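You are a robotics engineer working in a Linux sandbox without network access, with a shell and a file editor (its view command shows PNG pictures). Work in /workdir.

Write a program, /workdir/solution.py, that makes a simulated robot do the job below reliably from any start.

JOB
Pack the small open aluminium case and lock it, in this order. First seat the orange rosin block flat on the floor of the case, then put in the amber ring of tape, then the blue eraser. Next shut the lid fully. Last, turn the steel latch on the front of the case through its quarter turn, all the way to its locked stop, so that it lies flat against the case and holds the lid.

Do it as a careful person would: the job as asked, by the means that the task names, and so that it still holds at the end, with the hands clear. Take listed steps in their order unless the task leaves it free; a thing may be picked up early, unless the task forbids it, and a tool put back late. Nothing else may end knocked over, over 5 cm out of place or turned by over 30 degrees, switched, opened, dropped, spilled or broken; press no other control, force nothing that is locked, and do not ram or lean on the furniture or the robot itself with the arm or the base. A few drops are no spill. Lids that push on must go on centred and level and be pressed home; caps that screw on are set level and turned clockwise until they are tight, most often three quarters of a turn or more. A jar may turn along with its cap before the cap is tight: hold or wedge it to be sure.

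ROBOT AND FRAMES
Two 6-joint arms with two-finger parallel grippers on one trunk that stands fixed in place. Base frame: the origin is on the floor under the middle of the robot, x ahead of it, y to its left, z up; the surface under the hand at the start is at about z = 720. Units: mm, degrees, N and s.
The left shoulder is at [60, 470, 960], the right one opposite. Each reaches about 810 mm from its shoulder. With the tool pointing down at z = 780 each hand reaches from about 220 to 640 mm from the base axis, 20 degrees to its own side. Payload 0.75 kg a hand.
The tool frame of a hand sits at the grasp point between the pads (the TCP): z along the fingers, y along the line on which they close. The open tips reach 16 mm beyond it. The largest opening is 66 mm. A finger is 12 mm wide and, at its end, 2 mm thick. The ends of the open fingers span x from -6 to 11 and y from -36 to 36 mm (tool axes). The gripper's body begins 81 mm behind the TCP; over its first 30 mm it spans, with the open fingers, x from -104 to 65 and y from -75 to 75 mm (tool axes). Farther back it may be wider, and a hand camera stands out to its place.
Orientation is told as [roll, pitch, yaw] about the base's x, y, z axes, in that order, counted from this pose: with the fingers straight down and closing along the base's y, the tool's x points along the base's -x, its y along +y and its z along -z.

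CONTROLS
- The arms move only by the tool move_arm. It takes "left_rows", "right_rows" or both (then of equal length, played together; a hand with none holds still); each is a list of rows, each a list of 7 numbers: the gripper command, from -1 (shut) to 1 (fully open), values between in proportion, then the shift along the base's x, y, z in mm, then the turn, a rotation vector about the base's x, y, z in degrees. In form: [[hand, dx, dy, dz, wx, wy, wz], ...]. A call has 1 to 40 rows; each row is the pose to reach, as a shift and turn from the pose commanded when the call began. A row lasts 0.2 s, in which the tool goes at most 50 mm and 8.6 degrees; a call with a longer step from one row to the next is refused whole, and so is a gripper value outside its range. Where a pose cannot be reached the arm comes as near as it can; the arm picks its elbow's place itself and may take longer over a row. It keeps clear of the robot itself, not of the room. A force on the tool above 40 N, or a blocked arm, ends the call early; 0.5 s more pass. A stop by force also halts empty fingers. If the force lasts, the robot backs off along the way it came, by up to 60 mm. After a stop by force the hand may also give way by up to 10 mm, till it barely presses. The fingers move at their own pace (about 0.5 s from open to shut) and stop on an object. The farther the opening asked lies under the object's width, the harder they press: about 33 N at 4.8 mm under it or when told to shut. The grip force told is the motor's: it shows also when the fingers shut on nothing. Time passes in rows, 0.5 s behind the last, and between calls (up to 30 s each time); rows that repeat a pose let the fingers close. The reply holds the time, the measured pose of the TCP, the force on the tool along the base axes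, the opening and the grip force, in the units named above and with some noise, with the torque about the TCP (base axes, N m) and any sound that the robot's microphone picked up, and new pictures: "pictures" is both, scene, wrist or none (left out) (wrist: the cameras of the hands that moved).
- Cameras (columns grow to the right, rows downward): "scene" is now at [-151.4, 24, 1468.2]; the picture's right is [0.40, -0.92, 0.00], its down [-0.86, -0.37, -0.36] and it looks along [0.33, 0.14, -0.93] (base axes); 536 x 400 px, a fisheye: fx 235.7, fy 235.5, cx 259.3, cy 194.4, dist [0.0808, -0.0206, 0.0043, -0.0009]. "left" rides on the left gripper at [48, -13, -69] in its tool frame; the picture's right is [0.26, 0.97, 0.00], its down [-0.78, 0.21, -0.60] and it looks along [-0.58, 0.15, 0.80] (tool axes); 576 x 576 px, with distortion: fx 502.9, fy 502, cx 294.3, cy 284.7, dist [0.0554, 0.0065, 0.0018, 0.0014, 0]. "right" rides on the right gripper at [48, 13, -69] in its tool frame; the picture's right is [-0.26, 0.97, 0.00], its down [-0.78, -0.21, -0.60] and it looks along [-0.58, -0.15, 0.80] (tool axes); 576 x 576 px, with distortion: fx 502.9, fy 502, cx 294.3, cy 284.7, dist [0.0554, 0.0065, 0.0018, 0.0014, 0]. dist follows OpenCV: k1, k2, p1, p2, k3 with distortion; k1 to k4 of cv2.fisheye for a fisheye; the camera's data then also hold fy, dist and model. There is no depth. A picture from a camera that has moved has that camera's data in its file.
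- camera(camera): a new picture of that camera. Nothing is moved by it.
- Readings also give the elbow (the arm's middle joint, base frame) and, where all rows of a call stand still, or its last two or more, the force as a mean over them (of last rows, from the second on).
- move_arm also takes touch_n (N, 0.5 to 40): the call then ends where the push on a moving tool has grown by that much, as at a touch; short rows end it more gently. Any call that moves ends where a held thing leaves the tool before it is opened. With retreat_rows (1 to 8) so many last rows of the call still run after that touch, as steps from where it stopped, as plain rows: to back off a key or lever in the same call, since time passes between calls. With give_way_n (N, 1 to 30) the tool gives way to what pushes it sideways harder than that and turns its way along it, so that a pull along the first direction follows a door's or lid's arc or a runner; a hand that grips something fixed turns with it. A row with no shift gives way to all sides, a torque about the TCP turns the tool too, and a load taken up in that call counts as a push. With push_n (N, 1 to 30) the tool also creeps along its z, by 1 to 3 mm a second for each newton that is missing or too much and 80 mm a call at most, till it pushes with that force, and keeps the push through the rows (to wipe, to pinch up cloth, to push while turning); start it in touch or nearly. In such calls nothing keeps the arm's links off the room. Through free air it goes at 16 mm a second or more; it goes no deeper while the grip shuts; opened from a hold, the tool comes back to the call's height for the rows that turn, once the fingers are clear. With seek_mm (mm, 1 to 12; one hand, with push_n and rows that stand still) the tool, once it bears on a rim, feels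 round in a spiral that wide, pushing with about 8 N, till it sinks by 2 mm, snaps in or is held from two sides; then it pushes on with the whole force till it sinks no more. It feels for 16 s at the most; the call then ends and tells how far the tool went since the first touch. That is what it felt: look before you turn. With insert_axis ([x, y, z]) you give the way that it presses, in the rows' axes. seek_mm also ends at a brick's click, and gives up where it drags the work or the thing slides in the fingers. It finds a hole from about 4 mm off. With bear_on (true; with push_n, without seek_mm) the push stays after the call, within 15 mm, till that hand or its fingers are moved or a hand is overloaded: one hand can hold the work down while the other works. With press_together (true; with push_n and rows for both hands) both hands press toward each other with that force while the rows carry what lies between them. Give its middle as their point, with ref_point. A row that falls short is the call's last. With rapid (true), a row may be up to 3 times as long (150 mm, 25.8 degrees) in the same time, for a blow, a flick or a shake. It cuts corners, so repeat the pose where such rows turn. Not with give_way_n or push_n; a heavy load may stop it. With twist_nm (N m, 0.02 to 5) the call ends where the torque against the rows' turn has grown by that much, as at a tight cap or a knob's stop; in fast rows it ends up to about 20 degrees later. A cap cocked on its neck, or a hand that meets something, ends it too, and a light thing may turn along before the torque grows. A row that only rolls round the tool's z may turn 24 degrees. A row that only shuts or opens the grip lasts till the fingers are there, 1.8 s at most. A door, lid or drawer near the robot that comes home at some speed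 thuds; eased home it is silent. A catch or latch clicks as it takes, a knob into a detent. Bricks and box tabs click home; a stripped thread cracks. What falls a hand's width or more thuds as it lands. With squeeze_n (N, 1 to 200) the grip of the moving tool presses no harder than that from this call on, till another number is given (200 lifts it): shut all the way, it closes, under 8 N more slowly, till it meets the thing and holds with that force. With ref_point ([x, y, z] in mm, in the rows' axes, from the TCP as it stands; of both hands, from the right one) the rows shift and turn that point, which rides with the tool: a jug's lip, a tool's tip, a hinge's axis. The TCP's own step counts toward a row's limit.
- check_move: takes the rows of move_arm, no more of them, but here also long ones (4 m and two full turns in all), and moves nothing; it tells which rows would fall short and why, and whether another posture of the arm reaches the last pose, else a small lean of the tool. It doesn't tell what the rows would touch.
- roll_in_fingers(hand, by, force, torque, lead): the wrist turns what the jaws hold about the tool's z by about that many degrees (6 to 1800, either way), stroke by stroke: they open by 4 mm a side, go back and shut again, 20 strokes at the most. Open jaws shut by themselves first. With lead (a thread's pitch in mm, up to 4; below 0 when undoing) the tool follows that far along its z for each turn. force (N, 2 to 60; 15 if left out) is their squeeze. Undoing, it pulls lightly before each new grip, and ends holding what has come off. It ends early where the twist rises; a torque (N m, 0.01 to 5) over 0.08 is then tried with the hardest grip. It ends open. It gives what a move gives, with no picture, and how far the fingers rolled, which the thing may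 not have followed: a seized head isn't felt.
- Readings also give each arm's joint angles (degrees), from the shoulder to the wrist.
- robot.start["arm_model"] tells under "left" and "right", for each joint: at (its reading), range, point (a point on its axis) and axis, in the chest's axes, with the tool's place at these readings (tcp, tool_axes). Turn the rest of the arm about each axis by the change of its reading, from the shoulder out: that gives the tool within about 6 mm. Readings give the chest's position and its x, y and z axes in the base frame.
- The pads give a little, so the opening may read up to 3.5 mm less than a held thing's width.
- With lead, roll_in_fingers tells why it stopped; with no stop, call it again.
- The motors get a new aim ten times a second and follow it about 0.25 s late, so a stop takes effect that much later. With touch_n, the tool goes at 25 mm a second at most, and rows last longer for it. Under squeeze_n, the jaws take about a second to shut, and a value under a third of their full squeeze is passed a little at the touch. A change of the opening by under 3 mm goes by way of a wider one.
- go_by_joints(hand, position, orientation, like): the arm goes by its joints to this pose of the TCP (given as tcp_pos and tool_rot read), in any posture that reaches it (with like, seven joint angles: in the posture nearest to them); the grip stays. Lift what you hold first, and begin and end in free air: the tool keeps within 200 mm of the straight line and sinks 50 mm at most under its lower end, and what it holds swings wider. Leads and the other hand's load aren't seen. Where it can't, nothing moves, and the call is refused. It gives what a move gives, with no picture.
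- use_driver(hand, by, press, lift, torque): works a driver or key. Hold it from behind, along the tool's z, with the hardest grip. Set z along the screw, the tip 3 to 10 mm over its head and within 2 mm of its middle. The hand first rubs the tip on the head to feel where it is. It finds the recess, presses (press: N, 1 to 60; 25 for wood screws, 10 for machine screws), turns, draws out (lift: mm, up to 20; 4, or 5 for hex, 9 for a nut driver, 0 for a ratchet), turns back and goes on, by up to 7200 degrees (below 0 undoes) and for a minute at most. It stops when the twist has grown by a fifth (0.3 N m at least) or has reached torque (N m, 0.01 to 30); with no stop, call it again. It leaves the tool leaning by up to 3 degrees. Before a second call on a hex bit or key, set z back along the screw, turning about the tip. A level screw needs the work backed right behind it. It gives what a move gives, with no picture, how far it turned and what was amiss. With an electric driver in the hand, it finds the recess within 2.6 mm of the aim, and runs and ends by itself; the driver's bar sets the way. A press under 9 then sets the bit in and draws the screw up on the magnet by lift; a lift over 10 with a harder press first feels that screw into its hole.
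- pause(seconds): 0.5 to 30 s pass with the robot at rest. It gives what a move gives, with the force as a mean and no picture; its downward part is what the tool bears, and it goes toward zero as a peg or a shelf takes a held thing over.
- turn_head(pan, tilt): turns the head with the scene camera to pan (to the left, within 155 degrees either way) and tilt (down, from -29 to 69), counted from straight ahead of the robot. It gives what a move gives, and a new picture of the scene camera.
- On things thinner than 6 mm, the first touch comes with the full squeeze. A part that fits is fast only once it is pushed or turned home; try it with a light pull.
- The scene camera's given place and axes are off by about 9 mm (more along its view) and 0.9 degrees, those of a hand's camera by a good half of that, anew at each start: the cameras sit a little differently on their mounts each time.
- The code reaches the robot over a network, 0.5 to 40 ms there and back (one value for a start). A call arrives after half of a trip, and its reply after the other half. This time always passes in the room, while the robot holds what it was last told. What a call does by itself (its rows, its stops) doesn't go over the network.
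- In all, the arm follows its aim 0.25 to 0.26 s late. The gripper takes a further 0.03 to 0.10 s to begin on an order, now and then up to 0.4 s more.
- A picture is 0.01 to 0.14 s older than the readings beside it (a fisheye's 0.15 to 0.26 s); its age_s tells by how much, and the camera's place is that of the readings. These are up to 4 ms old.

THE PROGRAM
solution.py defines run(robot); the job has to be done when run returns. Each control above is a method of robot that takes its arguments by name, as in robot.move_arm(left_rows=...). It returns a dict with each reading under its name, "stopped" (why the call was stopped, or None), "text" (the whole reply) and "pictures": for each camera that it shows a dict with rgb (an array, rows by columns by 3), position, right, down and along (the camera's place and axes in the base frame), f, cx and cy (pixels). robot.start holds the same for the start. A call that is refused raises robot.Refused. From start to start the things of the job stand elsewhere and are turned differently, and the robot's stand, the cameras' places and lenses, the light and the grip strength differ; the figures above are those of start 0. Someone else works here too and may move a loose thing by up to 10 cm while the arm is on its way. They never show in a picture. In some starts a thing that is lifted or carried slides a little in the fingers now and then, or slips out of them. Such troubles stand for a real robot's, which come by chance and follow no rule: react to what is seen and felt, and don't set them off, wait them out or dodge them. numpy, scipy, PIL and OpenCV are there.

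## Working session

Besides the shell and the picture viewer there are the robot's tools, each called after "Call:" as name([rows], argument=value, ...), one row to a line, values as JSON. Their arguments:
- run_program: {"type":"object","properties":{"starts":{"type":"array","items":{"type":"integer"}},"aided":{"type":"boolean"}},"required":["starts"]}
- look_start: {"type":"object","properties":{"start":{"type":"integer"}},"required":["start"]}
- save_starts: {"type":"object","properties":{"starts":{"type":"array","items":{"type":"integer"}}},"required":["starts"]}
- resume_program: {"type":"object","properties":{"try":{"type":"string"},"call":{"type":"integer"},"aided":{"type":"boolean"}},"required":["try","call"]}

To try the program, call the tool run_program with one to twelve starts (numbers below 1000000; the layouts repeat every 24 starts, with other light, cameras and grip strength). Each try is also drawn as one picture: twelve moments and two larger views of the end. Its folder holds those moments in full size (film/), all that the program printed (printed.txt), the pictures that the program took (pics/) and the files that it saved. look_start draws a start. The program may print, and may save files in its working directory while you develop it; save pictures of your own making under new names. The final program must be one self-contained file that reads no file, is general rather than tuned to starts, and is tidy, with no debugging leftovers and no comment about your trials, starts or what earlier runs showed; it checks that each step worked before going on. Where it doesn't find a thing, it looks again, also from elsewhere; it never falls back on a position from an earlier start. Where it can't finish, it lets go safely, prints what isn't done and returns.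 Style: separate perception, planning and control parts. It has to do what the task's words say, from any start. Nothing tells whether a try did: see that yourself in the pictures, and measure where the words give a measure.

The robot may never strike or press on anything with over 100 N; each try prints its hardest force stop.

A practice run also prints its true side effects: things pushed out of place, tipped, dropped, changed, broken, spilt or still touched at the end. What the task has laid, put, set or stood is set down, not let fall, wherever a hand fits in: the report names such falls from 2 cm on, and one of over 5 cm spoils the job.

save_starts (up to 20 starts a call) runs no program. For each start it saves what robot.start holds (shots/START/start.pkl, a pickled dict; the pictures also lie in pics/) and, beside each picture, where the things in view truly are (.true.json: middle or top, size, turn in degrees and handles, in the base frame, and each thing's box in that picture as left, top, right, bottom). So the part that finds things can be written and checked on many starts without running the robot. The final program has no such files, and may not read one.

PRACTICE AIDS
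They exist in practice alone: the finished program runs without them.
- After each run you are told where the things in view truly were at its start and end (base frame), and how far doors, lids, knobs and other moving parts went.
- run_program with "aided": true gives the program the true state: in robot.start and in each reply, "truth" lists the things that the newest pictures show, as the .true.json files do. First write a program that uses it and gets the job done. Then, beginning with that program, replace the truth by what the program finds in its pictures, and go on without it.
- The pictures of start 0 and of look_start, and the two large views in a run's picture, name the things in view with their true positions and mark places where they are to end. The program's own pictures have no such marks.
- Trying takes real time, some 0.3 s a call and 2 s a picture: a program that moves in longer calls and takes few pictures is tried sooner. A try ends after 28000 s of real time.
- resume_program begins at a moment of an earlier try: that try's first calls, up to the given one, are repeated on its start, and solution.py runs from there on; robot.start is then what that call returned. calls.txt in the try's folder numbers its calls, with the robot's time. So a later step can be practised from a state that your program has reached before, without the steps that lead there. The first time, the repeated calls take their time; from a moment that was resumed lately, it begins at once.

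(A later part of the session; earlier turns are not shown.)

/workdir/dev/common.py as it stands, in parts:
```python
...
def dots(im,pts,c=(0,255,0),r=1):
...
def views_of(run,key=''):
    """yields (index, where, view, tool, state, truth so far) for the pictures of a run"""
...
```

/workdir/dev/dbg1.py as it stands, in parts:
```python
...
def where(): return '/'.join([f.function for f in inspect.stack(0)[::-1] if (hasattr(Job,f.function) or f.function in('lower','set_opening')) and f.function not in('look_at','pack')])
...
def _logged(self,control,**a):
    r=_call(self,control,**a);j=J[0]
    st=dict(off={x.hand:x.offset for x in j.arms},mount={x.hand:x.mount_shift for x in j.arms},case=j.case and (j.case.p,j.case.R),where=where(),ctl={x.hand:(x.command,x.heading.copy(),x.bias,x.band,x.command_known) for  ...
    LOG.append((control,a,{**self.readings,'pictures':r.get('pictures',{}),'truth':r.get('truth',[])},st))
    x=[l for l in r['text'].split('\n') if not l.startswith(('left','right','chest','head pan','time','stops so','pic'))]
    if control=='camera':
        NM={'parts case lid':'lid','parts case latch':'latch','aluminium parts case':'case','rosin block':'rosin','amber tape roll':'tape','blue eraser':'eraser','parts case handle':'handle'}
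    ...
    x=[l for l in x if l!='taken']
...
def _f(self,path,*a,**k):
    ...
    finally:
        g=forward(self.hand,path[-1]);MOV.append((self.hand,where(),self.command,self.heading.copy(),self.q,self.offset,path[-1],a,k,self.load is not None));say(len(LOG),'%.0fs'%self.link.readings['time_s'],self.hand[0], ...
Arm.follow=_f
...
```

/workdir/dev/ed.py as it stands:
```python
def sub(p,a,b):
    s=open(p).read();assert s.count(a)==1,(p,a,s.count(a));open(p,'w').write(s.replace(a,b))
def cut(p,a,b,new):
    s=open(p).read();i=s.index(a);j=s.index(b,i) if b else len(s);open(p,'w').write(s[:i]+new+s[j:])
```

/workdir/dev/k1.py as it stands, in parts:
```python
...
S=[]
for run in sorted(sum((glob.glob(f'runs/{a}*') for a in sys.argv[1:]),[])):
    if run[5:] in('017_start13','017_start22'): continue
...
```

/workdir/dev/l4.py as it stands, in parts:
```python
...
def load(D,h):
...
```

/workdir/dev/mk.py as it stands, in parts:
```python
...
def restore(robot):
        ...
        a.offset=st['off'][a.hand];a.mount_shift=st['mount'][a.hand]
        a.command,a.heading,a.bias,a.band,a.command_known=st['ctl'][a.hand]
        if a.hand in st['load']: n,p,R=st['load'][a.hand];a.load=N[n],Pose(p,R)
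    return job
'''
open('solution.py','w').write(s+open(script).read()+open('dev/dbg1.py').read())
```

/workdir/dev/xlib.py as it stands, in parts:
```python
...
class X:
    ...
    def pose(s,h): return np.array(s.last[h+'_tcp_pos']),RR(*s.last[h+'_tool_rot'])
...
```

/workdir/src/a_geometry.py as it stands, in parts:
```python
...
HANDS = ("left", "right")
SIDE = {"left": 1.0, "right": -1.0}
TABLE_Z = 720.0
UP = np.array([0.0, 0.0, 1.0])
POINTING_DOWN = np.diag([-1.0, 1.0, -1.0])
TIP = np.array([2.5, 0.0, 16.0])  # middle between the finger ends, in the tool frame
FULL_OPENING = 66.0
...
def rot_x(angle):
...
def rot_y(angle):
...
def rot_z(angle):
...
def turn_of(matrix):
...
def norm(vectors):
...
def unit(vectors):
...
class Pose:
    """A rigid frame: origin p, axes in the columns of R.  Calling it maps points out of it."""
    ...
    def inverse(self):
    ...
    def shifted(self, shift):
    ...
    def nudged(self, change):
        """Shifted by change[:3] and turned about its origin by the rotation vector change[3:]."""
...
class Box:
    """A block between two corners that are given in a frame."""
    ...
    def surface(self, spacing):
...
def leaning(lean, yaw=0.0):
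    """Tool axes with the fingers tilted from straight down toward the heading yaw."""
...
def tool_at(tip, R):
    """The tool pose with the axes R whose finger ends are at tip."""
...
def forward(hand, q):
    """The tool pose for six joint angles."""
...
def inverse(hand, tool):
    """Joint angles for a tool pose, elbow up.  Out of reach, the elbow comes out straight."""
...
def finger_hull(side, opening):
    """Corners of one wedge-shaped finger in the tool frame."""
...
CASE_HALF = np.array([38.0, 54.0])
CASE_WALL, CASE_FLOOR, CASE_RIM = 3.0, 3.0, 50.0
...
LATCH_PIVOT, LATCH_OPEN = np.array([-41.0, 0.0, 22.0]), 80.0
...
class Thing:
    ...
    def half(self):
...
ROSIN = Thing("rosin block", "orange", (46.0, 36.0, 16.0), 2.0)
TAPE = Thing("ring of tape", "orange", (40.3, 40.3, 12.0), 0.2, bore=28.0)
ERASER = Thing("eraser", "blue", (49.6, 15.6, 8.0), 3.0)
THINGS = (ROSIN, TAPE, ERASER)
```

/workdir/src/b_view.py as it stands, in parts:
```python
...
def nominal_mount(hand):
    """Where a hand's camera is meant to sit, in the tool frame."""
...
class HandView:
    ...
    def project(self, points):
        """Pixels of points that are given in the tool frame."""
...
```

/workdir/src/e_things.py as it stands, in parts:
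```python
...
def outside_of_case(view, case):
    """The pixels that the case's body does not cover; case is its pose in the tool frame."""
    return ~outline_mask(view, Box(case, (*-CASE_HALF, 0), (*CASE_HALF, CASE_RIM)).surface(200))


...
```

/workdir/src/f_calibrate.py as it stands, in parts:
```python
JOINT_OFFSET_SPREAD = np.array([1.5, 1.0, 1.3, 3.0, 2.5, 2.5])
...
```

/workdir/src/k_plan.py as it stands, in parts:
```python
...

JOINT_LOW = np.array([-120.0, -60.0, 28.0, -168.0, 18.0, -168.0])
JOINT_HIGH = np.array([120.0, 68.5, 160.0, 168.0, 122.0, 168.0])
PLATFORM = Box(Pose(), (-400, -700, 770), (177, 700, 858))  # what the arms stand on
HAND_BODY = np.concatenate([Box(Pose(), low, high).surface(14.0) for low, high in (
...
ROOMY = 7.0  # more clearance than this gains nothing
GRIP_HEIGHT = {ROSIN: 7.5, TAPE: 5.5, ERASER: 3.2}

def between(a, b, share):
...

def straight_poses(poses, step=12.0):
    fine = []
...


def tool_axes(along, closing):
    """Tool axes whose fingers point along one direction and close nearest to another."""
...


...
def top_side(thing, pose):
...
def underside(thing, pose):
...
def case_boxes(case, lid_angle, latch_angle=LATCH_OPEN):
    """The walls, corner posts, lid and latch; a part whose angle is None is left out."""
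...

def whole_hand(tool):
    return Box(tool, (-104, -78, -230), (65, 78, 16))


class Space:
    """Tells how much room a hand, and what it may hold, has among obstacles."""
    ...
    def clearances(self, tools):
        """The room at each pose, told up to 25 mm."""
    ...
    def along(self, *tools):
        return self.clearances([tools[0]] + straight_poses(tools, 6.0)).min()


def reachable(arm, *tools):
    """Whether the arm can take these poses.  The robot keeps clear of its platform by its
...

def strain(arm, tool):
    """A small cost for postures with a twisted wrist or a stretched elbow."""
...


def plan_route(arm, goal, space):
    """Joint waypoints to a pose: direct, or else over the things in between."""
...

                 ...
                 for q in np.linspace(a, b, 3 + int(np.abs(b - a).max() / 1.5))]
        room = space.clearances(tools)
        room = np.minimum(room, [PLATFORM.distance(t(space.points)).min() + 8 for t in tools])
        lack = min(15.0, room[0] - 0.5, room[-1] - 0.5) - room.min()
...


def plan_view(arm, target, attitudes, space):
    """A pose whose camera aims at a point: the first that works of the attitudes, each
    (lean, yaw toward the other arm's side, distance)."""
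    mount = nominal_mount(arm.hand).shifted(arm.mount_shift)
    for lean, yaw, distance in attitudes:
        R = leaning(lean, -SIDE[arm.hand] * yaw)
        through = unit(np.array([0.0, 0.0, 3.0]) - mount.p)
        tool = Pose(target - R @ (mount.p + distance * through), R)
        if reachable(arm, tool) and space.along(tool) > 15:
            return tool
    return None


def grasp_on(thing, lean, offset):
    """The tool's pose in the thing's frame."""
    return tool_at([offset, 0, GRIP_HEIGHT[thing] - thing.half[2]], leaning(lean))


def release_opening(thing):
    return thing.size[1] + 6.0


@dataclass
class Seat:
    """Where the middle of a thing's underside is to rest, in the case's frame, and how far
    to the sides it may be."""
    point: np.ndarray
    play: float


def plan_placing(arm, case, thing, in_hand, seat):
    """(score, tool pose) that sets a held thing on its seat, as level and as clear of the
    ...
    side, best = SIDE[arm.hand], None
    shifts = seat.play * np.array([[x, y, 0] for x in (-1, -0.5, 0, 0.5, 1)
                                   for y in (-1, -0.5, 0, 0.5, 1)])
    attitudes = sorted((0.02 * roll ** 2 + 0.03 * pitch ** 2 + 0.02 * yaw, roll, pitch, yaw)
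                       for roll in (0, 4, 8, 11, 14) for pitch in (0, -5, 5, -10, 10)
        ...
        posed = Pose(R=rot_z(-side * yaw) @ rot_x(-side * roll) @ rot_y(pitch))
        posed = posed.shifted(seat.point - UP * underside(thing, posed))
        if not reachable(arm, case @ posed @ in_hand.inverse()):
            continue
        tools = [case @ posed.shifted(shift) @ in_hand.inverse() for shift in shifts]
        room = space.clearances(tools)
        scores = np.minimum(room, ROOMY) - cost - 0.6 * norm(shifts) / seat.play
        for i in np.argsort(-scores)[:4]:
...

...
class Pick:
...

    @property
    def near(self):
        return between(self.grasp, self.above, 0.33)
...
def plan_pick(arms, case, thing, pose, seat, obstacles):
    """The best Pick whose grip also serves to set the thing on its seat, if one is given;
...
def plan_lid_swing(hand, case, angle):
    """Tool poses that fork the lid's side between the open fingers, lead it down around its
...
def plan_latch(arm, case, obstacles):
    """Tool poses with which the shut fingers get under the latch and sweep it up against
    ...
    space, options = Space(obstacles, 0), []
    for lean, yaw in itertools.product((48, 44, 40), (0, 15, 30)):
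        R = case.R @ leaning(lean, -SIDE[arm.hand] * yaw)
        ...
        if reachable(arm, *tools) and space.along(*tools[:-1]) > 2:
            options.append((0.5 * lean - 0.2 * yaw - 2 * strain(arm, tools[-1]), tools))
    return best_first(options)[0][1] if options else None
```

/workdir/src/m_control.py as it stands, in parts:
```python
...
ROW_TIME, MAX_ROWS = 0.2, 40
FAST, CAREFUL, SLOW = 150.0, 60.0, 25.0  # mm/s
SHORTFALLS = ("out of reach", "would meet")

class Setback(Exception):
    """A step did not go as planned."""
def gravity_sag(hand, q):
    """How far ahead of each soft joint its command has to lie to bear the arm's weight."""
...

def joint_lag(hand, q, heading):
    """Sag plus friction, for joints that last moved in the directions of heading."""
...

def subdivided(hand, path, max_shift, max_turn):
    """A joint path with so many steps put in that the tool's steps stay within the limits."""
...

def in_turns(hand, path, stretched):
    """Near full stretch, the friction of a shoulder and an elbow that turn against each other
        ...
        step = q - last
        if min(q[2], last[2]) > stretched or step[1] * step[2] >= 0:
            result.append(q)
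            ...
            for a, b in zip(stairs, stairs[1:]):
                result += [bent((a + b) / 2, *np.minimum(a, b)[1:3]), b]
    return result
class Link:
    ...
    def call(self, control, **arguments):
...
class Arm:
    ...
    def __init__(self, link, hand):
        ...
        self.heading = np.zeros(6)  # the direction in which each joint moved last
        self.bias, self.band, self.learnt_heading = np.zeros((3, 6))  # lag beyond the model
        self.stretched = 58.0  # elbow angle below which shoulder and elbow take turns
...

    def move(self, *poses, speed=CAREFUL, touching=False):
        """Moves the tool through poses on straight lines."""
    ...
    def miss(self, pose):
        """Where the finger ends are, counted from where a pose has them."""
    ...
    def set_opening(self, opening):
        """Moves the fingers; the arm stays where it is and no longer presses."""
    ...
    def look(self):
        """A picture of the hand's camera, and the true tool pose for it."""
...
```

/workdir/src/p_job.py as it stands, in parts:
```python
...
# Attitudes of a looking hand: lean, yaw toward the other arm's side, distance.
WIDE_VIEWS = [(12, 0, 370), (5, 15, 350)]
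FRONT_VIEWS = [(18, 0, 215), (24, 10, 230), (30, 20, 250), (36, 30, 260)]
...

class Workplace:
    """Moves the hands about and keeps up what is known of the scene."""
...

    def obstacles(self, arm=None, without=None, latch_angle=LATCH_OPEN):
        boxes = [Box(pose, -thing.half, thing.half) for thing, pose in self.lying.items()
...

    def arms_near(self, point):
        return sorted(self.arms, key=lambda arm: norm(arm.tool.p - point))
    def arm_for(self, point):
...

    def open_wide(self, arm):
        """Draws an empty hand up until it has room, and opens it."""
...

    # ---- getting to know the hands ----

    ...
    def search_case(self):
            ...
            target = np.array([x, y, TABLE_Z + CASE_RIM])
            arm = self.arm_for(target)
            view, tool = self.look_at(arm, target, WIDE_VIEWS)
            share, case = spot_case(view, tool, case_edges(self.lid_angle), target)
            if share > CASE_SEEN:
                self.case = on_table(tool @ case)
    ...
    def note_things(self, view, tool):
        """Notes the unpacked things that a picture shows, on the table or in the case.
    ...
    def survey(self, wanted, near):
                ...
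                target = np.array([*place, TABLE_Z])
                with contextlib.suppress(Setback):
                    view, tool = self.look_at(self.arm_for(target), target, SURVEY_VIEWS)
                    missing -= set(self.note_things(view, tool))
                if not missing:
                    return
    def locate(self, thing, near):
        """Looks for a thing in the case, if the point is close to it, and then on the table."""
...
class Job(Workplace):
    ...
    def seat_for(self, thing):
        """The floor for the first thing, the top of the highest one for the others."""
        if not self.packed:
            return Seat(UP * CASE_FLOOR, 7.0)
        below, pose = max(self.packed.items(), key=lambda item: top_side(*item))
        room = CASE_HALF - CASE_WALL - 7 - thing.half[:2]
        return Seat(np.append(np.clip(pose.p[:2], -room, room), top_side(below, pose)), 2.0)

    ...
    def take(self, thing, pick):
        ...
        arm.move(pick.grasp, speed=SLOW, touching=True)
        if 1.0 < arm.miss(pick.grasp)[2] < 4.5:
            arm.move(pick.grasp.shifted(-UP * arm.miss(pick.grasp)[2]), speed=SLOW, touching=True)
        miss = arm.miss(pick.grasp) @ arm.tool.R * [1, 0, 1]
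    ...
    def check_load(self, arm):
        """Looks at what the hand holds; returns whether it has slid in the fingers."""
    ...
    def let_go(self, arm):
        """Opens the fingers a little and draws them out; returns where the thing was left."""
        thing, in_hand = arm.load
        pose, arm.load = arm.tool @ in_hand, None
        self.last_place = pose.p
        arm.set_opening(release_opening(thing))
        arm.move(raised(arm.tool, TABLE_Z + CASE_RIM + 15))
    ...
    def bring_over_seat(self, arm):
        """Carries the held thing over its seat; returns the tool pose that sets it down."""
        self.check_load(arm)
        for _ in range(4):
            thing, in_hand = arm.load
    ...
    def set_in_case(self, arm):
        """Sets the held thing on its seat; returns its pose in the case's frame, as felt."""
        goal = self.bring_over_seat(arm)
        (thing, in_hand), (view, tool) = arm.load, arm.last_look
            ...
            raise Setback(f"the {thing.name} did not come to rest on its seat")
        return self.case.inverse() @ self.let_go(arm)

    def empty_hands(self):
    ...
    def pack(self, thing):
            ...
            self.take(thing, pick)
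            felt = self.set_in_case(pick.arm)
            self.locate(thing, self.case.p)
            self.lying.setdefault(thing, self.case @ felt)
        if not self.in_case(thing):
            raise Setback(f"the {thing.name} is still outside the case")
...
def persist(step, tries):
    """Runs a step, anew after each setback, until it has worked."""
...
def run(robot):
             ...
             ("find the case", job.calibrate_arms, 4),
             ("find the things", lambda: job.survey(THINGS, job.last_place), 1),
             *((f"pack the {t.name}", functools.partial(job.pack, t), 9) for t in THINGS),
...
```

```bash
cd /workdir && cp -r src src_017 && cat > /tmp/e1.py <<'EOF'
exec(open('dev/ed.py').read())
p='src/a_geometry.py'
sub(p,'''    @property
    def yaw(self):''','''    def beyond(self, other):
        """The change by which another pose is nudged into this one."""
        return np.append(self.p - other.p, turn_of(self.R @ other.R.T))

    @property
    def yaw(self):''')
p='src/m_control.py'
cut(p,'def joint_lag(','def subdivided','''class Lag:
    """Tells the command with which an arm comes to rest at given joint readings.  A Kalman
    filter learns what the model of sag and friction leaves out."""

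    def __init__(self, hand):
        self.hand = hand
        self.state = np.zeros(12)  # shift and turn of the command, more friction for each joint
        self.doubt = np.diag(np.repeat([3.0, 0.6, 0.1, 0.1], 3) ** 2)

    def command(self, q, heading):
        """The commanded tool pose, for joints that last moved in the directions of heading."""
        sag = gravity_sag(self.hand, q)
        friction = JOINT_FRICTION + 0.63 * np.abs(sag) + self.state[6:]
        return forward(self.hand, q + sag + heading * friction).nudged(self.state)

    def unsettle(self, shift, turn):
        self.doubt[:6, :6] += np.diag(np.repeat([shift, turn], 3) ** 2)

    def learn(self, command, q, heading):
        """Takes in that the arm has come to rest in free air at q under a command."""
        jacobian = np.array([forward(self.hand, q + step).beyond(forward(self.hand, q))
                             for step in np.eye(6)]).T
        effect = np.hstack([np.eye(6), jacobian * heading])
        surprise = command.beyond(self.command(q, heading))
        weight = np.linalg.inv(effect @ self.doubt @ effect.T + 0.15 ** 2 * jacobian @ jacobian.T
                               + 0.01 * np.eye(6))
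        gain = self.doubt @ effect.T @ weight / max(1.0, surprise @ weight @ surprise / 30)
        self.state += gain @ surprise
        self.doubt -= gain @ effect @ self.doubt


''')
sub(p,'''SHORTFALLS = (''','''JOINT_FRICTION = np.array([0.13, 0.29, 0.25, 0.13, 0.21, 0.15])  # as an angle of lag
SHORTFALLS = (''')
sub(p,'def in_turns(hand, path, stretched):','def in_turns(hand, path):')
sub(p,'> stretched or step','> STRETCHED or step')
sub(p,'*np.minimum(a, b)[1:3]), b]','*(np.minimum(a, b)[1:3] - 0.3)), b]')
cut(p,'        self.bias, self.band, self.learnt','    def move(self','''        self.lag = Lag(hand)
        self.command = self._command_for(self.q).shifted(-2.8 * UP)
        self.shaken = False  # after a stop, the command is known only roughly
        self.grip = 1.0
        self.last_look = None
        self.load = None  # the thing in the fingers and its pose in the tool frame

    @property
    def opening(self):
        return self.link.readings[self.hand + "_width"]

    @property
    def holding(self):
        return self.load is not None and self.opening > 0.4 * self.load[0].size[1]

    @property
    def q(self):
        readings = self.link.readings
        axes = forward(self.hand, np.delete(readings[self.hand + "_joint angles"], 2)).R
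        return inverse(self.hand, Pose(readings[self.hand + "_tcp_pos"], axes)) + self.offset

    @property
    def tool(self):
        return forward(self.hand, self.q)

    def _command_for(self, q):
        return self.lag.command(q - self.offset, self.heading)

    def _learn(self):
        self.lag.learn(self.command, self.q - self.offset, self.heading)
        self.shaken = False

    def _play(self, commands):
        commands = straight_poses([self.command] + commands, 45.0, 7.8)
        for first in range(0, len(commands), MAX_ROWS):
            batch = commands[first:first + MAX_ROWS]
            rows = [[self.grip, *pose.beyond(self.command).tolist()] for pose in batch]
            reply = self.link.call("move_arm", **{self.hand + "_rows": rows})
            self.command = batch[-1]
            trouble = reply["stopped"] or next((s for s in SHORTFALLS if s in reply["text"]), None)
            if trouble:
                self.heading, self.shaken = np.zeros(6), True
                self.command = forward(self.hand, self.q - self.offset).shifted(7 * UP)
                self.lag.unsettle(8.0, 2.0)
                raise Setback(f"the {self.hand} arm stopped ({trouble})")

    def follow(self, path, speed=FAST, touching=False):
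        """Moves through joint waypoints.  With touching, the path may end against something."""
        drift = 0.1 + 0.002 * norm(forward(self.hand, path[-1]).p - self.tool.p)
        self.lag.unsettle(drift, drift / 6)
        path = subdivided(self.hand, [self.q, *path], speed * ROW_TIME,
                          min(7.0, 0.6 * speed * ROW_TIME))
        path, commands = in_turns(self.hand, path), []
        for a, b in zip(path, path[1:]):
            before, turning = self.heading, np.abs(b - a) > 0.02
            self.heading = np.where(turning, np.sign(b - a), before)
            if min(a[2], b[2]) <= STRETCHED and self.heading[1] * self.heading[2] <= 0:
                self.heading[1:3] = self.heading[1 if turning[1] else 2]
            if (self.heading != before)[1:3].any():
                commands.append(self._command_for(a))
            commands.append(self._command_for(b))
        easing = self._command_for(0.3 * path[-2] + 0.7 * path[-1])
        self._play(commands[:-1] + [easing] + commands[-1:] * 3)
        if not touching:
            self._learn()

''')
p='src/k_plan.py'
cut(p,'def straight_poses','def tool_axes','''def straight_poses(poses, max_shift=12.0, max_turn=6.0):
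    """Steps on straight lines from the first pose through the others."""
    fine = []
    for a, b in zip(poses, poses[1:]):
        count = 1 + int(max(norm(b.beyond(a).reshape(2, 3)) / [max_shift, max_turn]))
        fine += [between(a, b, (i + 1) / count) for i in range(count)]
    return fine


''')
sub(p,'straight_poses(tools, 6.0)','straight_poses(tools, 6.0, 3.0)')
sub(p,'PLATFORM = Box','STRETCHED = 60.0  # below this elbow angle, joint friction reads as a large force\nPLATFORM = Box')
EOF
python3 /tmp/e1.py; cat dev/p1.py dev/common.py
```

```text
from common import *
import time,types
N={'rosin block':ROSIN,'amber tape roll':TAPE,'blue eraser':ERASER}
def layout(s):
    T={}
    for f in glob.glob(f'shots/{s}/pics/*.true.json'): T.update({t['name']:t for t in json.load(open(f))['things']})
    c=T['aluminium parts case']['centre'] if 'aluminium parts case' in T else T['parts case']['top']
    return Pose([c[0],c[1],720]),{th:Pose(T[n]['centre'],rot_z(T[n]['yaw']+90*(th is ROSIN))) for n,th in N.items() if n in T}
if __name__=='__main__':
  arms=[types.SimpleNamespace(hand=h,offset=np.zeros(6),tool=Pose([300,330*SIDE[h],900],POINTING_DOWN)) for h in HANDS]
  for s in map(int,sys.argv[1:]):
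    case,P=layout(s);o=''
    for th,z,play in zip(THINGS,(3,19,31),(7,3,3)):
        if th not in P: continue
        pose=P.pop(th);obs=case_boxes(case,100)+[Box(p,-t.half,t.half) for t,p in P.items()];seat=Seat(np.array([2.,0,z]),play)
        t0=time.time();k=plan_pick(arms,case,th,pose,seat,obs)
        if k is None: o+=' | NONE';continue
        ih=k.grasp.inverse()@Pose(pose.p,rot_z(k.grasp.shifted(0).__matmul__(Pose(R=POINTING_DOWN)).yaw));sc,T=plan_placing(k.arm,case,th,ih,seat);E=case.inverse()@T@ih
        o+=' | %s lean%2.0f op%2.0f up%d pl%4.1f tilt%2.0f yaw%3.0f %s %2.0fs'%(k.arm.hand[0],180-k.grasp.tilt,k.opening,len(k.way_up),Space(case_boxes(case,100),release_opening(th),(th,ih)).along(T),E.tilt,E.yaw,E.p[:2].round(),time.time()-t0)
    l=[plan_latch(a,case,case_boxes(case,0,None)) for a in arms]
    print(s,o,[x and round(x[0],1) for x in l],[reachable(a,plan_lid(a.hand,case,100)[0],*plan_lid(a.hand,case,100)[1]) for a in arms],flush=True)
import sys,glob,pickle,json; sys.path.insert(0,'/workdir/dev')
from mont import mont; from zoom import zoom
exec(''.join(open(f).read() for f in sorted(glob.glob('/workdir/src/*.py'))))
np.set_printoptions(precision=2,suppress=True,linewidth=170)
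def dots(im,pts,c=(0,255,0),r=1):
    for p in np.reshape(pts,(-1,2)): cv2.circle(im,(int(round(p[0]*8)),int(round(p[1]*8))),int(r*8),c,-1,cv2.LINE_AA,3)
    return im
NM={'parts case lid':'lid','parts case latch':'latch','aluminium parts case':'case','rosin block':'rosin','amber tape roll':'tape','blue eraser':'eraser','parts case handle':'handle'}
def views_of(run,key=''):
    """yields (index, where, view, tool, state, truth so far) for the pictures of a run"""
    T={}
    for i,(c,a,r,st) in enumerate(pickle.load(open(run+'/log.pkl','rb'))):
        T.update({NM[t['name']]:t for t in r['truth'] if t['name'] in NM})
        if c=='camera' and a['camera']!='scene' and key in st['where']:
            h=a['camera'];v=HandView(h,r['pictures'][h],r[h+'_width'],st['mount'][h])
            yield i+1,st['where'],v,forward(h,inverse(h,v.tool)+st['off'][h]),st,dict(T)
def true_case(T): c=T['case'];return Pose([*c['centre'][:2],720],rot_z(c['yaw']+90))
def rectify(v,pose,origin,u,w,nu,nw,k=6):
    g=np.array(origin)+np.arange(nu*k)[None,:,None]/k*np.array(u)+np.arange(nw*k)[:,None,None]/k*np.array(w)
    im=np.ascontiguousarray(sample(v.rgb,v.project(pose(g))).astype(np.uint8))
    for a in range(0,nu,10): cv2.line(im,(a*k,0),(a*k,8),(0,255,0));cv2.putText(im,'%d'%(np.dot(origin,np.abs(u))+a*sum(u)),(a*k-10,20),0,.38,(0,255,0))
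    for a in range(0,nw,10): cv2.line(im,(0,a*k),(8,a*k),(0,255,0));cv2.putText(im,'%d'%(np.dot(origin,np.abs(w))+a*sum(w)),(10,a*k+4),0,.38,(0,255,0))
    return im
```

```bash
cd /workdir && cat > /tmp/e2.py <<'EOF'
exec(open('dev/ed.py').read())
p='src/k_plan.py'
sub(p,'-60.0, 28.0,','-60.0, 36.0,')
sub(p,'GRIP_HEIGHT = {ROSIN: 7.5, TAPE: 5.5, ERASER: 3.2}','GRIP_HEIGHT = {ROSIN: 5.5, TAPE: 4.0, ERASER: 2.4}  # of the fingers\' lowest point')
sub(p,'''def whole_hand(tool):''','''def whole_case(case):
    return Box(case, (*-CASE_HALF, 0), (*CASE_HALF, CASE_RIM))


def whole_hand(tool):''')
cut(p,'def strain(','def plan_route','''def stretch(arm, tool):
    """By how many degrees the elbow is more stretched than is good."""
    return max(0.0, STRETCHED - (inverse(arm.hand, tool) - arm.offset)[2])


def strain(arm, tool):
    """A cost for postures with a twisted wrist or a stretched elbow."""
    q = inverse(arm.hand, tool)
    return (abs(q[3]) + abs(q[5] - 45)) / 120 + stretch(arm, tool) / 4


''')
cut(p,'def plan_view(','@dataclass\nclass Seat','''def plan_view(arm, target, attitudes, space):
    """A pose whose camera aims at a point, or None.  Of the attitudes, each (lean, yaw toward
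    the other arm's side, distance), it has the first that works without stretching."""
    mount, tools = nominal_mount(arm.hand).shifted(arm.mount_shift), []
    through = unit(np.array([0.0, 0.0, 3.0]) - mount.p)
    for lean, yaw, distance in attitudes:
        R = leaning(lean, -SIDE[arm.hand] * yaw)
        tool = Pose(target - R @ (mount.p + distance * through), R)
        if reachable(arm, tool) and space.along(tool) > 15:
            tools.append(tool)
    return min(tools, key=lambda tool: stretch(arm, tool), default=None)


def lowest_finger_point(tool, opening):
    return min(tool(finger_hull(side, opening))[:, 2].min() for side in (1, -1))


def grasp_on(thing, lean, offset):
    """The tool's pose in the thing's frame."""
    tool = tool_at([offset, 0, 0], leaning(lean))
    return tool.shifted(UP * (GRIP_HEIGHT[thing] - thing.half[2] - lowest_finger_point(tool, 0)))


def release_opening(thing):
    return thing.size[1] + (4.0 if thing is ERASER else 6.0)


''')
cut(p,'    attitudes = sorted((0.02','        room = space.clearances(tools)\n        scores','''    attitudes = []
    for roll, pitch, yaw in itertools.product((0, 4, 8, 11, 14), (0, -5, 5, -10, 10),
                                              (0, 7, 14, 22, 32, 45)):
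        posed = Pose(R=rot_z(-side * yaw) @ rot_x(-side * roll) @ rot_y(pitch))
        middle = case @ posed.shifted(seat.point - UP * underside(thing, posed)) @ in_hand.inverse()
        cost = 0.02 * roll ** 2 + 0.03 * pitch ** 2 + 0.02 * yaw + stretch(arm, middle) / 4
        attitudes.append((cost, middle))
    for cost, middle in sorted(attitudes, key=lambda attitude: attitude[0]):
        if best is not None and ROOMY - cost <= best[0]:
            break
        if not reachable(arm, middle):
            continue
        tools = [middle.shifted(case.R @ shift) for shift in shifts]
''')
sub(p,'itertools.product((48, 44, 40), (0, 15, 30))','itertools.product((48, 44, 40, 35, 30), range(-45, 46, 15))')
sub(p,'0.5 * lean - 0.2 * yaw - 2 * strain','0.5 * lean - 0.2 * abs(yaw) - strain')
p='src/e_things.py'
sub(p,'Box(case, (*-CASE_HALF, 0), (*CASE_HALF, CASE_RIM)).surface(200))','whole_case(case).surface(200))')
EOF
python3 /tmp/e2.py; cat > dev/p1.py <<'EOF'
from common import *
import time,types
N={'rosin block':ROSIN,'amber tape roll':TAPE,'blue eraser':ERASER}
def layout(s):
    T={}
    for f in glob.glob(f'shots/{s}/pics/*.true.json'): T.update({t['name']:t for t in json.load(open(f))['things']})
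    c=T['aluminium parts case']['centre'] if 'aluminium parts case' in T else T['parts case']['top']
    return Pose([c[0],c[1],720]),{th:Pose(T[n]['centre'],rot_z(T[n]['yaw']+90*(th is ROSIN))) for n,th in N.items() if n in T}
def mkarms(rng=None): return [types.SimpleNamespace(hand=h,offset=np.zeros(6) if rng is None else rng.normal(size=6)*JOINT_OFFSET_SPREAD,mount_shift=np.zeros(3),tool=Pose([300,330*SIDE[h],900],POINTING_DOWN)) for h in HANDS]
def one(s):
    arms=mkarms();case,P=layout(s);o='%2d %3.0f,%3.0f'%(s,*case.p[:2])
    for th,z,play in zip(THINGS,(3,19,31),(7,2,2)):
        if th not in P: continue
        pose=P.pop(th);obs=case_boxes(case,100)+[Box(p,-t.half,t.half) for t,p in P.items()];seat=Seat(np.array([2.*(z>3),0,z]),play)
        t0=time.time();k=plan_pick(arms,case,th,pose,seat,obs)
        if k is None: o+=' | NONE';continue
        ih=k.in_hand;sc,T=plan_placing(k.arm,case,th,ih,seat);E=case.inverse()@T@ih
        o+=' | %s l%2.0f op%2.0f q%3.0f; r%3.1f t%2.0f y%3.0f q%2.0f %2.0fs'%(k.arm.hand[0],180-k.grasp.tilt,k.opening,inverse(k.arm.hand,k.grasp)[2],Space(case_boxes(case,100),release_opening(th),(th,ih)).along(T),E.tilt,E.yaw,inverse(k.arm.hand,T)[2],time.time()-t0)
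    return o
if __name__=='__main__':
    from multiprocessing import Pool
    for o in Pool().imap(one,map(int,sys.argv[1:])): print(o,flush=True)
EOF
nproc; cd dev && cd .. && time OMP_NUM_THREADS=1 python3 dev/p1.py $(seq 0 23)
```

```text
2
 0 470,  0 | r l15 op54 q 91; r4.5 t 6 y  7 q48  3s | r l20 op58 q 99; r6.9 t 6 y  7 q59  1s | l l26 op34 q 84; r7.0 t 0 y-14 q60  0s
 1 470,  0 | r l15 op54 q 93; r4.5 t 6 y  7 q48  5s | l l20 op58 q 90; r6.9 t 6 y -7 q59  1s | l l26 op34 q108; r7.0 t 0 y-14 q60  1s
 2 420, 50 | l l20 op47 q 73; r4.7 t 5 y  0 q72  5s | l l20 op58 q 83; r7.0 t 0 y  0 q76  0s | l l 9 op34 q116; r8.2 t 0 y  0 q67  1s
 3 470,-50 | r l 9 op54 q106; r3.9 t 5 y  0 q58  1s | l l32 op34 q 80; r7.6 t 4 y-32 q59  0s
 4 470,-50 | r l 9 op54 q120; r3.9 t 5 y  0 q58  2s | r l26 op58 q 63; r7.7 t 5 y  0 q66  1s | r l15 op34 q 82; r8.2 t 0 y  0 q60  1s
 5 470,-50 | r l20 op54 q115; r4.7 t 5 y  0 q59  3s | r l20 op58 q 73; r7.0 t 0 y  0 q65  0s | l l32 op34 q 61; r7.6 t 4 y-32 q59  1s
 6 470,-50 | r l20 op54 q 99; r4.7 t 5 y  0 q59  2s | r l20 op58 q 67; r7.0 t 0 y  0 q65  0s | l l32 op34 q 87; r7.6 t 4 y-32 q59  1s
 7 470,  0 | l l15 op54 q 73; r4.5 t 6 y -7 q48  5s | l l20 op58 q107; r6.9 t 6 y -7 q59  1s | l l26 op34 q124; r7.0 t 0 y-14 q60  1s
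 8 420,  0 | r l20 op54 q 78; r4.0 t 5 y  7 q58  5s | l l20 op58 q 97; r7.0 t 0 y  0 q60  1s | l l20 op34 q116; r8.2 t 0 y  0 q60  0s
 9 420, 50 | r l20 op54 q 90; r2.7 t 6 y 14 q50  3s | l l 9 op58 q 97; r9.0 t 0 y  0 q67  1s | l l 9 op34 q123; r8.2 t 0 y  0 q67  1s
10 420,-50 | r l 9 op54 q128; r3.9 t 5 y  0 q71  2s | r l 9 op58 q 67; r9.0 t 0 y  0 q67  1s | r l32 op34 q 61; r8.2 t 0 y  0 q84  1s
11 420,-50 | r l20 op54 q105; r4.7 t 5 y  0 q72  3s | r l 9 op58 q 63; r9.0 t 0 y  0 q67  1s | r l 9 op34 q 76; r8.2 t 0 y  0 q67  1s
12 420,  0 | r l20 op54 q110; r4.0 t 5 y  7 q58  3s | l l20 op34 q100; r8.2 t 0 y  0 q60  0s
13 470,  0 | r l26 op54 q 95; r2.6 t 6 y 14 q55  5s | l l20 op58 q107; r6.9 t 6 y -7 q59  1s | l l26 op34 q 92; r7.0 t 0 y-14 q60  1s
14 470,-50 | r l20 op54 q 87; r4.7 t 5 y  0 q59  4s | r l15 op58 q 83; r9.9 t 0 y  0 q60  1s | l l15 op34 q107; r7.8 t11 y-45 q52  0s
15 470,  0 | r l15 op54 q105; r4.5 t 6 y  7 q48  3s | l l20 op58 q118; r6.9 t 6 y -7 q59  1s | l l20 op34 q105; r7.7 t 4 y-32 q60  0s
16 420,  0 | r l15 op54 q100; r4.4 t 5 y  0 q57  3s | l l20 op58 q 99; r7.0 t 0 y  0 q60  0s | l l 9 op34 q123; r7.9 t 6 y  0 q60  0s
17 520,  0 | r l20 op54 q109; r2.7 t 6 y 14 q38  2s | r l20 op58 q101; r6.9 t 6 y  7 q42  1s | l l32 op34 q 87; r7.0 t 4 y-22 q60  1s
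18 420, 50 | r l20 op54 q106; r2.7 t 6 y 14 q50  3s | l l20 op58 q 72; r7.0 t 0 y  0 q76  0s
19 470,  0 | r l15 op54 q105; r4.5 t 6 y  7 q48  3s | l l26 op34 q 87; r7.0 t 0 y-14 q60  1s
20 470,  0 | r l15 op54 q110; r4.5 t 6 y  7 q48  3s | r l20 op58 q 67; r6.9 t 6 y  7 q59  1s | l l26 op34 q 92; r7.0 t 0 y-14 q60  1s
21 420,-50 | r l20 op54 q112; r4.7 t 5 y  0 q72  3s | r l20 op58 q 60; r7.0 t 0 y  0 q76  1s
22 420, 50 | r l15 op54 q116; r4.5 t 6 y  7 q39  3s | l l 9 op58 q 96; r9.0 t 0 y  0 q67  1s
23 420, 50 | l l20 op54 q 93; r4.4 t 6 y -0 q75  4s | l l15 op58 q110; r9.9 t 0 y  0 q73  0s | l l 9 op34 q118; r8.2 t 0 y  0 q67  0s
real	0m54.729s
user	1m45.183s
sys	0m0.088s
```

```bash
cd /workdir && cat > /tmp/e3.py <<'EOF'
exec(open('dev/ed.py').read())
p='src/k_plan.py'
sub(p,'''how far
    to the sides it may be."""
    point: np.ndarray
    play: float''','''how far
    from there it may be along x and y."""
    point: np.ndarray
    play: tuple''')
cut(p,'    shifts = seat.play *','    attitudes = []','''    grid = np.array(list(itertools.product(np.linspace(-1, 1, 5), np.linspace(-1, 1, 9), [0])))
''')
sub(p,'for shift in shifts]','for shift in grid * (*seat.play, 0)]')
sub(p,'0.6 * norm(shifts) / seat.play','0.5 * norm(grid)')
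sub(p,'cost = 0.02 * roll ** 2 + 0.03 * pitch ** 2 + 0.02 * yaw + stretch(arm, middle) / 4','cost = 0.012 * roll ** 2 + 0.03 * pitch ** 2 + 0.02 * yaw + stretch(arm, middle) / 4')
sub(p,'''        middle = case @ posed.shifted(seat.point - UP * underside(thing, posed)) @ in_hand.inverse()
''','''        posed = posed.shifted(seat.point - UP * underside(thing, posed))
        middle = case @ posed @ in_hand.inverse()
''')
sub('dev/p1.py','(7,2,2)','((7,12),(2,2),(2,2))')
EOF
python3 /tmp/e3.py; time OMP_NUM_THREADS=1 python3 dev/p1.py 0 3 5 8 9 13 14 17 18 22
```

```text
 0 470,  0 | r l15 op54 q 91; r4.0 t 9 y 14 q53  5s | r l20 op58 q 99; r6.9 t 6 y  7 q59  1s | l l26 op34 q 84; r7.0 t 0 y-14 q60  0s
 3 470,-50 | r l 9 op54 q106; r3.9 t 5 y  0 q58  3s | l l32 op34 q 80; r7.6 t 4 y-32 q59  0s
 5 470,-50 | r l20 op54 q115; r4.7 t 5 y  0 q59  4s | r l20 op58 q 73; r7.0 t 0 y  0 q65  1s | l l32 op34 q 61; r7.6 t 4 y-32 q59  1s
 8 420,  0 | r l15 op54 q110; r4.5 t 6 y  7 q63  8s | l l15 op58 q 91; r8.9 t 4 y  0 q61  1s | l l15 op34 q116; r8.2 t 4 y  0 q61  0s
 9 420, 50 | r l26 op54 q 84; r3.2 t 9 y 14 q50  5s | l l 9 op58 q 97; r9.0 t 0 y  0 q67  1s | l l 9 op34 q123; r8.2 t 0 y  0 q67  1s
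13 470,  0 | r l20 op47 q 90; r4.1 t 9 y 14 q51  8s | l l20 op58 q107; r6.9 t 6 y -7 q59  1s | l l26 op34 q 92; r7.0 t 0 y-14 q60  1s
14 470,-50 | r l20 op54 q 87; r4.7 t 5 y  0 q59  6s | r l15 op58 q 83; r9.9 t 0 y  0 q60  1s | l l15 op34 q107; r7.0 t12 y-22 q47  0s
17 520,  0 | r l26 op54 q112; r3.2 t 9 y 14 q37  4s | r l20 op58 q101; r6.9 t 6 y  7 q42  2s | l l32 op34 q 87; r7.0 t 4 y-22 q60  1s
18 420, 50 | r l26 op54 q102; r3.2 t 9 y 14 q50  4s | l l20 op58 q 72; r7.0 t 0 y  0 q76  0s
22 420, 50 | r l15 op54 q116; r3.7 t 9 y 22 q49  4s | l l 9 op58 q 96; r9.0 t 0 y  0 q67  1s
real	0m34.681s
user	1m3.918s
sys	0m0.071s
```

```bash
cd /workdir && cat > /tmp/e4.py <<'EOF'
exec(open('dev/ed.py').read())
p='src/k_plan.py'
sub(p,'-60.0, 36.0,','-60.0, 32.0,')
sub(p,'''    """By how many degrees the elbow is more stretched than is good."""
    return max(0.0, STRETCHED - (inverse(arm.hand, tool) - arm.offset)[2])''','''    """A cost for an elbow that is more stretched than is good."""
    return max(0.0, STRETCHED - (inverse(arm.hand, tool) - arm.offset)[2]) ** 1.5 / 12''')
sub(p,'stretch(arm, tool) / 4','stretch(arm, tool)')
sub(p,'stretch(arm, middle) / 4','stretch(arm, middle)')
p='src/p_job.py'
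cut(p,'WIDE_VIEWS =','class Workplace','''WIDE_VIEWS = [(12, 0, 370), (5, 15, 350), (15, 20, 350)]
FRONT_VIEWS = [(18, 0, 215), (24, 10, 230), (30, 20, 250), (36, 30, 260)]
CALIBRATION_VIEWS = [[(10, 0, 260), (18, 5, 260), (26, 15, 260)],
                     [(12, 42, 215), (20, 42, 230)],
                     [(24, -12, 185), (24, 0, 195), (30, 0, 200), (28, 15, 215)]]
STEEP_VIEWS = [(lean, yaw, 235) for lean in range(-10, 31, 4) for yaw in (25, 45)]
SURVEY_VIEWS = [(lean, yaw, distance) for distance in (320, 280) for lean in range(-20, 21, 10)
                for yaw in (0, 30)]


''')
cut(p,'    def obstacles(self','    def arms_near','''    def obstacles(self, without=None, latch_angle=LATCH_OPEN):
        boxes = [Box(pose, -thing.half, thing.half) for thing, pose in self.lying.items()
                 if thing is not without]
        if self.case is not None:
            boxes += case_boxes(self.case, self.lid_angle, latch_angle)
        return boxes

    def open_air(self, arm):
        """The space for a hand on its way, with the case as a solid block."""
        blocks = [whole_hand(other.tool) for other in self.arms if other is not arm]
        if self.case is not None:
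            blocks.append(whole_case(self.case))
        return Space(self.obstacles() + blocks, arm.opening, arm.load)

''')
cut(p,'    def open_wide(self','    # ---- getting to know','''    def draw_up(self, arm):
        """Draws a hand straight up until it is clear of everything, and steady after a stop."""
        for _ in range(3):
            rise = plan_rise(arm.tool, self.open_air(arm))
            if not rise and not arm.shaken:
                return
            arm.move(arm.tool.shifted(max(rise, 12) * UP))

    def open_wide(self, arm):
        if arm.opening < FULL_OPENING - 2:
            self.draw_up(arm)
            rise = plan_rise(arm.tool, Space(self.obstacles(), FULL_OPENING))
            if rise:
                arm.move(arm.tool.shifted(rise * UP))
            arm.set_opening(FULL_OPENING)

    def go(self, arm, goal):
        self.draw_up(arm)
        arm.follow(plan_route(arm, goal, self.open_air(arm)), 0.7 * FAST if arm.load else FAST)

    def park(self, arm):
        rest = Pose([300, 340 * SIDE[arm.hand], 890], leaning(-20))
        if norm(arm.tool.p - rest.p) > 25:
            self.go(arm, rest)

    def travel(self, arm, goal):
        """Takes a hand to a pose in free air, with the other hand out of the way."""
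        for other in self.arms:
            if other is not arm:
                self.park(other)
        self.go(arm, goal)

    def viewpoint(self, arm, target, attitudes):
        unknown = [] if self.case is None else [backdrop(self.case)]
        return plan_view(arm, target, attitudes, Space(self.obstacles() + unknown, FULL_OPENING))

    def look_at(self, arm, target, attitudes):
        goal = self.viewpoint(arm, target, attitudes)
        if goal is None:
            raise Setback("there is no place to look from")
        self.open_wide(arm)
        self.travel(arm, goal)
        return arm.look()

''')
sub(p,'''                with contextlib.suppress(Setback):
                    view, tool = self.look_at(self.arm_for(target), target, SURVEY_VIEWS)
                    missing -= set(self.note_things(view, tool))
''','''                arm = self.arm_for(target)
                if self.viewpoint(arm, target, SURVEY_VIEWS):
                    missing -= set(self.note_things(*self.look_at(arm, target, SURVEY_VIEWS)))
''')
sub(p,'Seat(UP * CASE_FLOOR, 7.0)','Seat(UP * CASE_FLOOR, (7.0, 10.0))')
sub(p,'top_side(below, pose)), 2.0)','top_side(below, pose)), (2.0, 2.0))')
sub(p,'job.last_place), 1)','job.last_place), 3)')
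sub(p,'if 1.0 < arm.miss(pick.grasp)[2] < 4.5:\n            arm.move(pick.grasp.shifted(-UP * arm.miss(pick.grasp)[2]), speed=SLOW, touching=True)','too_high = arm.miss(pick.grasp)[2]\n        if 1.8 < too_high < 5:\n            arm.move(pick.grasp.shifted(-UP * (too_high - 0.5)), speed=SLOW, touching=True)')
sub(p,'''        pose, arm.load = arm.tool @ in_hand, None
        self.last_place = pose.p
''','''        pose = arm.tool @ in_hand
        spare = lowest_finger_point(arm.tool, release_opening(thing)) - underside(thing, pose)
        if spare < 3.5:  # opening, the finger ends could catch on what lies below
            arm.move(arm.tool.shifted((5.5 - spare) * UP), speed=SLOW, touching=True)
        self.last_place, arm.load = pose.p, None
''')
sub(p,'''        """Sets the held thing on its seat; returns its pose in the case's frame, as felt."""
''','''        """Lowers the held thing until it rests on its seat."""
''')
sub(p,'''        return self.case.inverse() @ self.let_go(arm)
''','')
sub(p,'''            felt = self.set_in_case(pick.arm)
            self.locate(thing, self.case.p)
            self.lying.setdefault(thing, self.case @ felt)
''','''            persist(lambda: self.set_in_case(pick.arm), 3)
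            felt = self.let_go(pick.arm)
            self.locate(thing, self.case.p)
            middle_z = TABLE_Z + self.seat_for(thing).point[2] + thing.half[2]
            self.lying.setdefault(thing, Pose([*felt.p[:2], middle_z], rot_z(felt.yaw)))
''')
sub(p,'''        self.check_load(arm)
        for _ in range(4):''','''        self.draw_up(arm)
        self.check_load(arm)
        for _ in range(4):''')
p='src/k_plan.py'
sub(p,'''def whole_hand(tool):''','''def backdrop(case):
    """The part of the table behind the case, where other things stand."""
    return Box(Pose(case.p), (85, -900, 0), (600, 900, 900))


def whole_hand(tool):''')
sub(p,'''def plan_route(''','''def plan_rise(tool, space):
    """How far a hand has to rise to be off the table and clear of the obstacles."""
    return next((z for z in range(0, 110, 10) if tool(TIP)[2] + z > TABLE_Z + 15
                 and space.along(tool.shifted(z * UP)) > 3), 110)


def plan_route(''')
sub('dev/dbg1.py','(x.command,x.heading.copy(),x.bias,x.band,x.command_known)','(x.command.p,x.command.R,x.heading.copy(),x.lag.state.copy(),x.lag.doubt.copy(),x.shaken)')
sub('dev/dbg1.py','where(),self.command,self.heading','where(),inverse(self.hand,self.command),self.heading')
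sub('dev/dbg1.py',"'w',self.opening)","'w',self.opening,'q%.0f F%.0f'%(self.q[2],norm(np.array(self.link.readings[self.hand+'_ft_force']))))")
sub('dev/mk.py',"a.command,a.heading,a.bias,a.band,a.command_known=st['ctl'][a.hand]","p,R,a.heading,a.lag.state,a.lag.doubt,a.shaken=st['ctl'][a.hand];a.command=Pose(p,R)")
sub('dev/mk.py',"a.load=N[n],Pose(p,R)","a.load=N[n],Pose(p,R);a.grip=-1.0")
EOF
python3 /tmp/e4.py; time OMP_NUM_THREADS=1 python3 dev/p1.py 0 13 17 22
cat > dev/p3.py <<'EOF'
from p1 import *
arms=mkarms()
for c in((470,0),(420,50),(470,-50),(420,0),(520,0),(520,50)):
    case=Pose([*c,720]);sp=Space(case_boxes(case,100)+[backdrop(case)],66);o=''
    for a in arms:
        f=lambda t,V:(lambda T:'--' if T is None else '%d/%d'%(180-T.tilt+.5,inverse(a.hand,T)[2]))(plan_view(a,t,V,sp))
        o+=' | '+' '.join([f(case(UP*50),V) for V in CALIBRATION_VIEWS]+[f(case(UP*45),V) for V in(FRONT_VIEWS,STEEP_VIEWS)])
        l=plan_latch(a,case,case_boxes(case,0,None));s=plan_lid_swing(a.hand,case,100)
        o+=' lid %s%d latch %s'%('ny'[reachable(a,*s)],min(inverse(a.hand,t)[2] for t in s),l and '%d/%d'%(180-l[-1].tilt+.5,inverse(a.hand,l[-1])[2]))
    print(c,o)
    print('    ',[(x,y) for x in(330,250,470) for y in(-330,-270,-200,-135,-70,0) if plan_view(arms[1],np.array([x,y,720.]),SURVEY_VIEWS,sp) is None])
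EOF
python3 dev/p3.py
```

```text
 0 470,  0 | r l15 op54 q 91; r4.0 t 9 y 14 q53  5s | r l20 op58 q 99; r7.0 t 4 y  7 q54  1s | l l26 op34 q 84; r7.0 t 0 y-14 q60  0s
13 470,  0 | r l20 op47 q 90; r4.1 t 9 y 14 q51  9s | l l20 op58 q107; r7.0 t 4 y -7 q54  1s | l l26 op34 q 92; r7.0 t 0 y-14 q60  1s
17 520,  0 | r l20 op54 q109; r1.9 t 9 y 14 q41  4s | l l26 op58 q 92; r4.8 t 6 y -7 q50  2s | l l32 op34 q 87; r7.0 t 4 y-22 q60  1s
22 420, 50 | r l15 op54 q117; r2.8 t 9 y 14 q49  5s | l l 9 op58 q 96; r9.0 t 0 y  0 q67  1s
(470, 0)  | 18/67 12/78 24/63 24/78 2/61 lid y75 latch 48/75 | 18/67 12/78 24/63 24/78 2/61 lid y75 latch 48/75
     []
(420, 50)  | 10/77 12/99 24/75 18/84 10/61 lid y96 latch 40/94 | 26/78 12/73 28/76 24/67 6/65 lid y81 latch 40/62
     []
(470, -50)  | 26/73 12/63 28/69 24/60 10/64 lid y66 latch 48/57 | 10/68 12/90 24/67 18/76 2/62 lid y82 latch 48/90
     []
(420, 0)  | 18/74 12/87 24/71 18/68 2/64 lid y89 latch 40/80 | 18/74 12/87 24/71 18/68 2/64 lid y89 latch 40/80
     []
(520, 0)  | 26/81 12/66 30/60 24/70 10/67 lid y56 latch 48/68 | 26/81 12/66 30/60 24/70 10/67 lid y56 latch 48/68
     []
(520, 50)  | 18/75 12/79 24/71 18/66 2/63 lid y65 latch 48/83 | 26/65 20/71 28/60 30/76 14/61 lid y44 latch 48/63
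     []
real	0m16.894s
user	0m27.926s
sys	0m2.779s
```

```bash
cd /workdir && cat dev/mont.py; cat > dev/h1.py <<'EOF'
from common import *
N={t.name:t for t in THINGS}
def held(pats):
    for run in sorted(sum((glob.glob(f'runs/{a}*') for a in pats),[])):
        for i,w,v,tool,st,T in views_of(run,'check_load'):
            n,p,R=st['load'][v.hand];yield run[5:].replace('start',''),i,v,tool,N[n],Pose(p,R),T,st
if __name__=='__main__':
    ims=[]
    for run,i,v,tool,th,e,T,st in held(sys.argv[2:]):
        if th is THINGS[int(sys.argv[1])]:
            im=np.ascontiguousarray(v.rgb.astype(np.uint8));dots(im,v.project(e(th.hull)),r=1.5)
            im=cv2.resize(im[60:420,110:470],(200,200),interpolation=cv2.INTER_AREA);cv2.putText(im,f'{run} {i}',(2,12),0,.4,(255,255,0));ims.append(im)
    while len(ims)%6: ims.append(ims[0]*0)
    cv2.imwrite('/tmp/a.png',np.vstack([np.hstack(ims[k:k+6]) for k in range(0,len(ims),6)])[...,::-1])
EOF
python3 dev/h1.py 1 014 017
```

```text
import sys,numpy as np
from PIL import Image,ImageDraw
def mont(ims,n=3,out='/workdir/pics/m.png',labels=None,scale=1):
    ims=[Image.open(i).convert('RGB') if isinstance(i,str) else Image.fromarray(i).convert('RGB') for i in ims]
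    if scale!=1: ims=[i.resize((int(i.width*scale),int(i.height*scale)),Image.LANCZOS) for i in ims]
    w=max(i.width for i in ims);h=max(i.height for i in ims)
    M=Image.new('RGB',(w*min(n,len(ims)),h*((len(ims)+n-1)//n)))
    for k,i in enumerate(ims):
        M.paste(i,(w*(k%n),h*(k//n)))
        if labels: ImageDraw.Draw(M).text((w*(k%n)+3,h*(k//n)+3),str(labels[k]),fill=(0,255,0))
    M.save(out)
if __name__=='__main__':
    fs=sys.argv[3:]
    mont(fs,int(sys.argv[1]),labels=[f.split('/')[-1] for f in fs],scale=float(sys.argv[2]))
```

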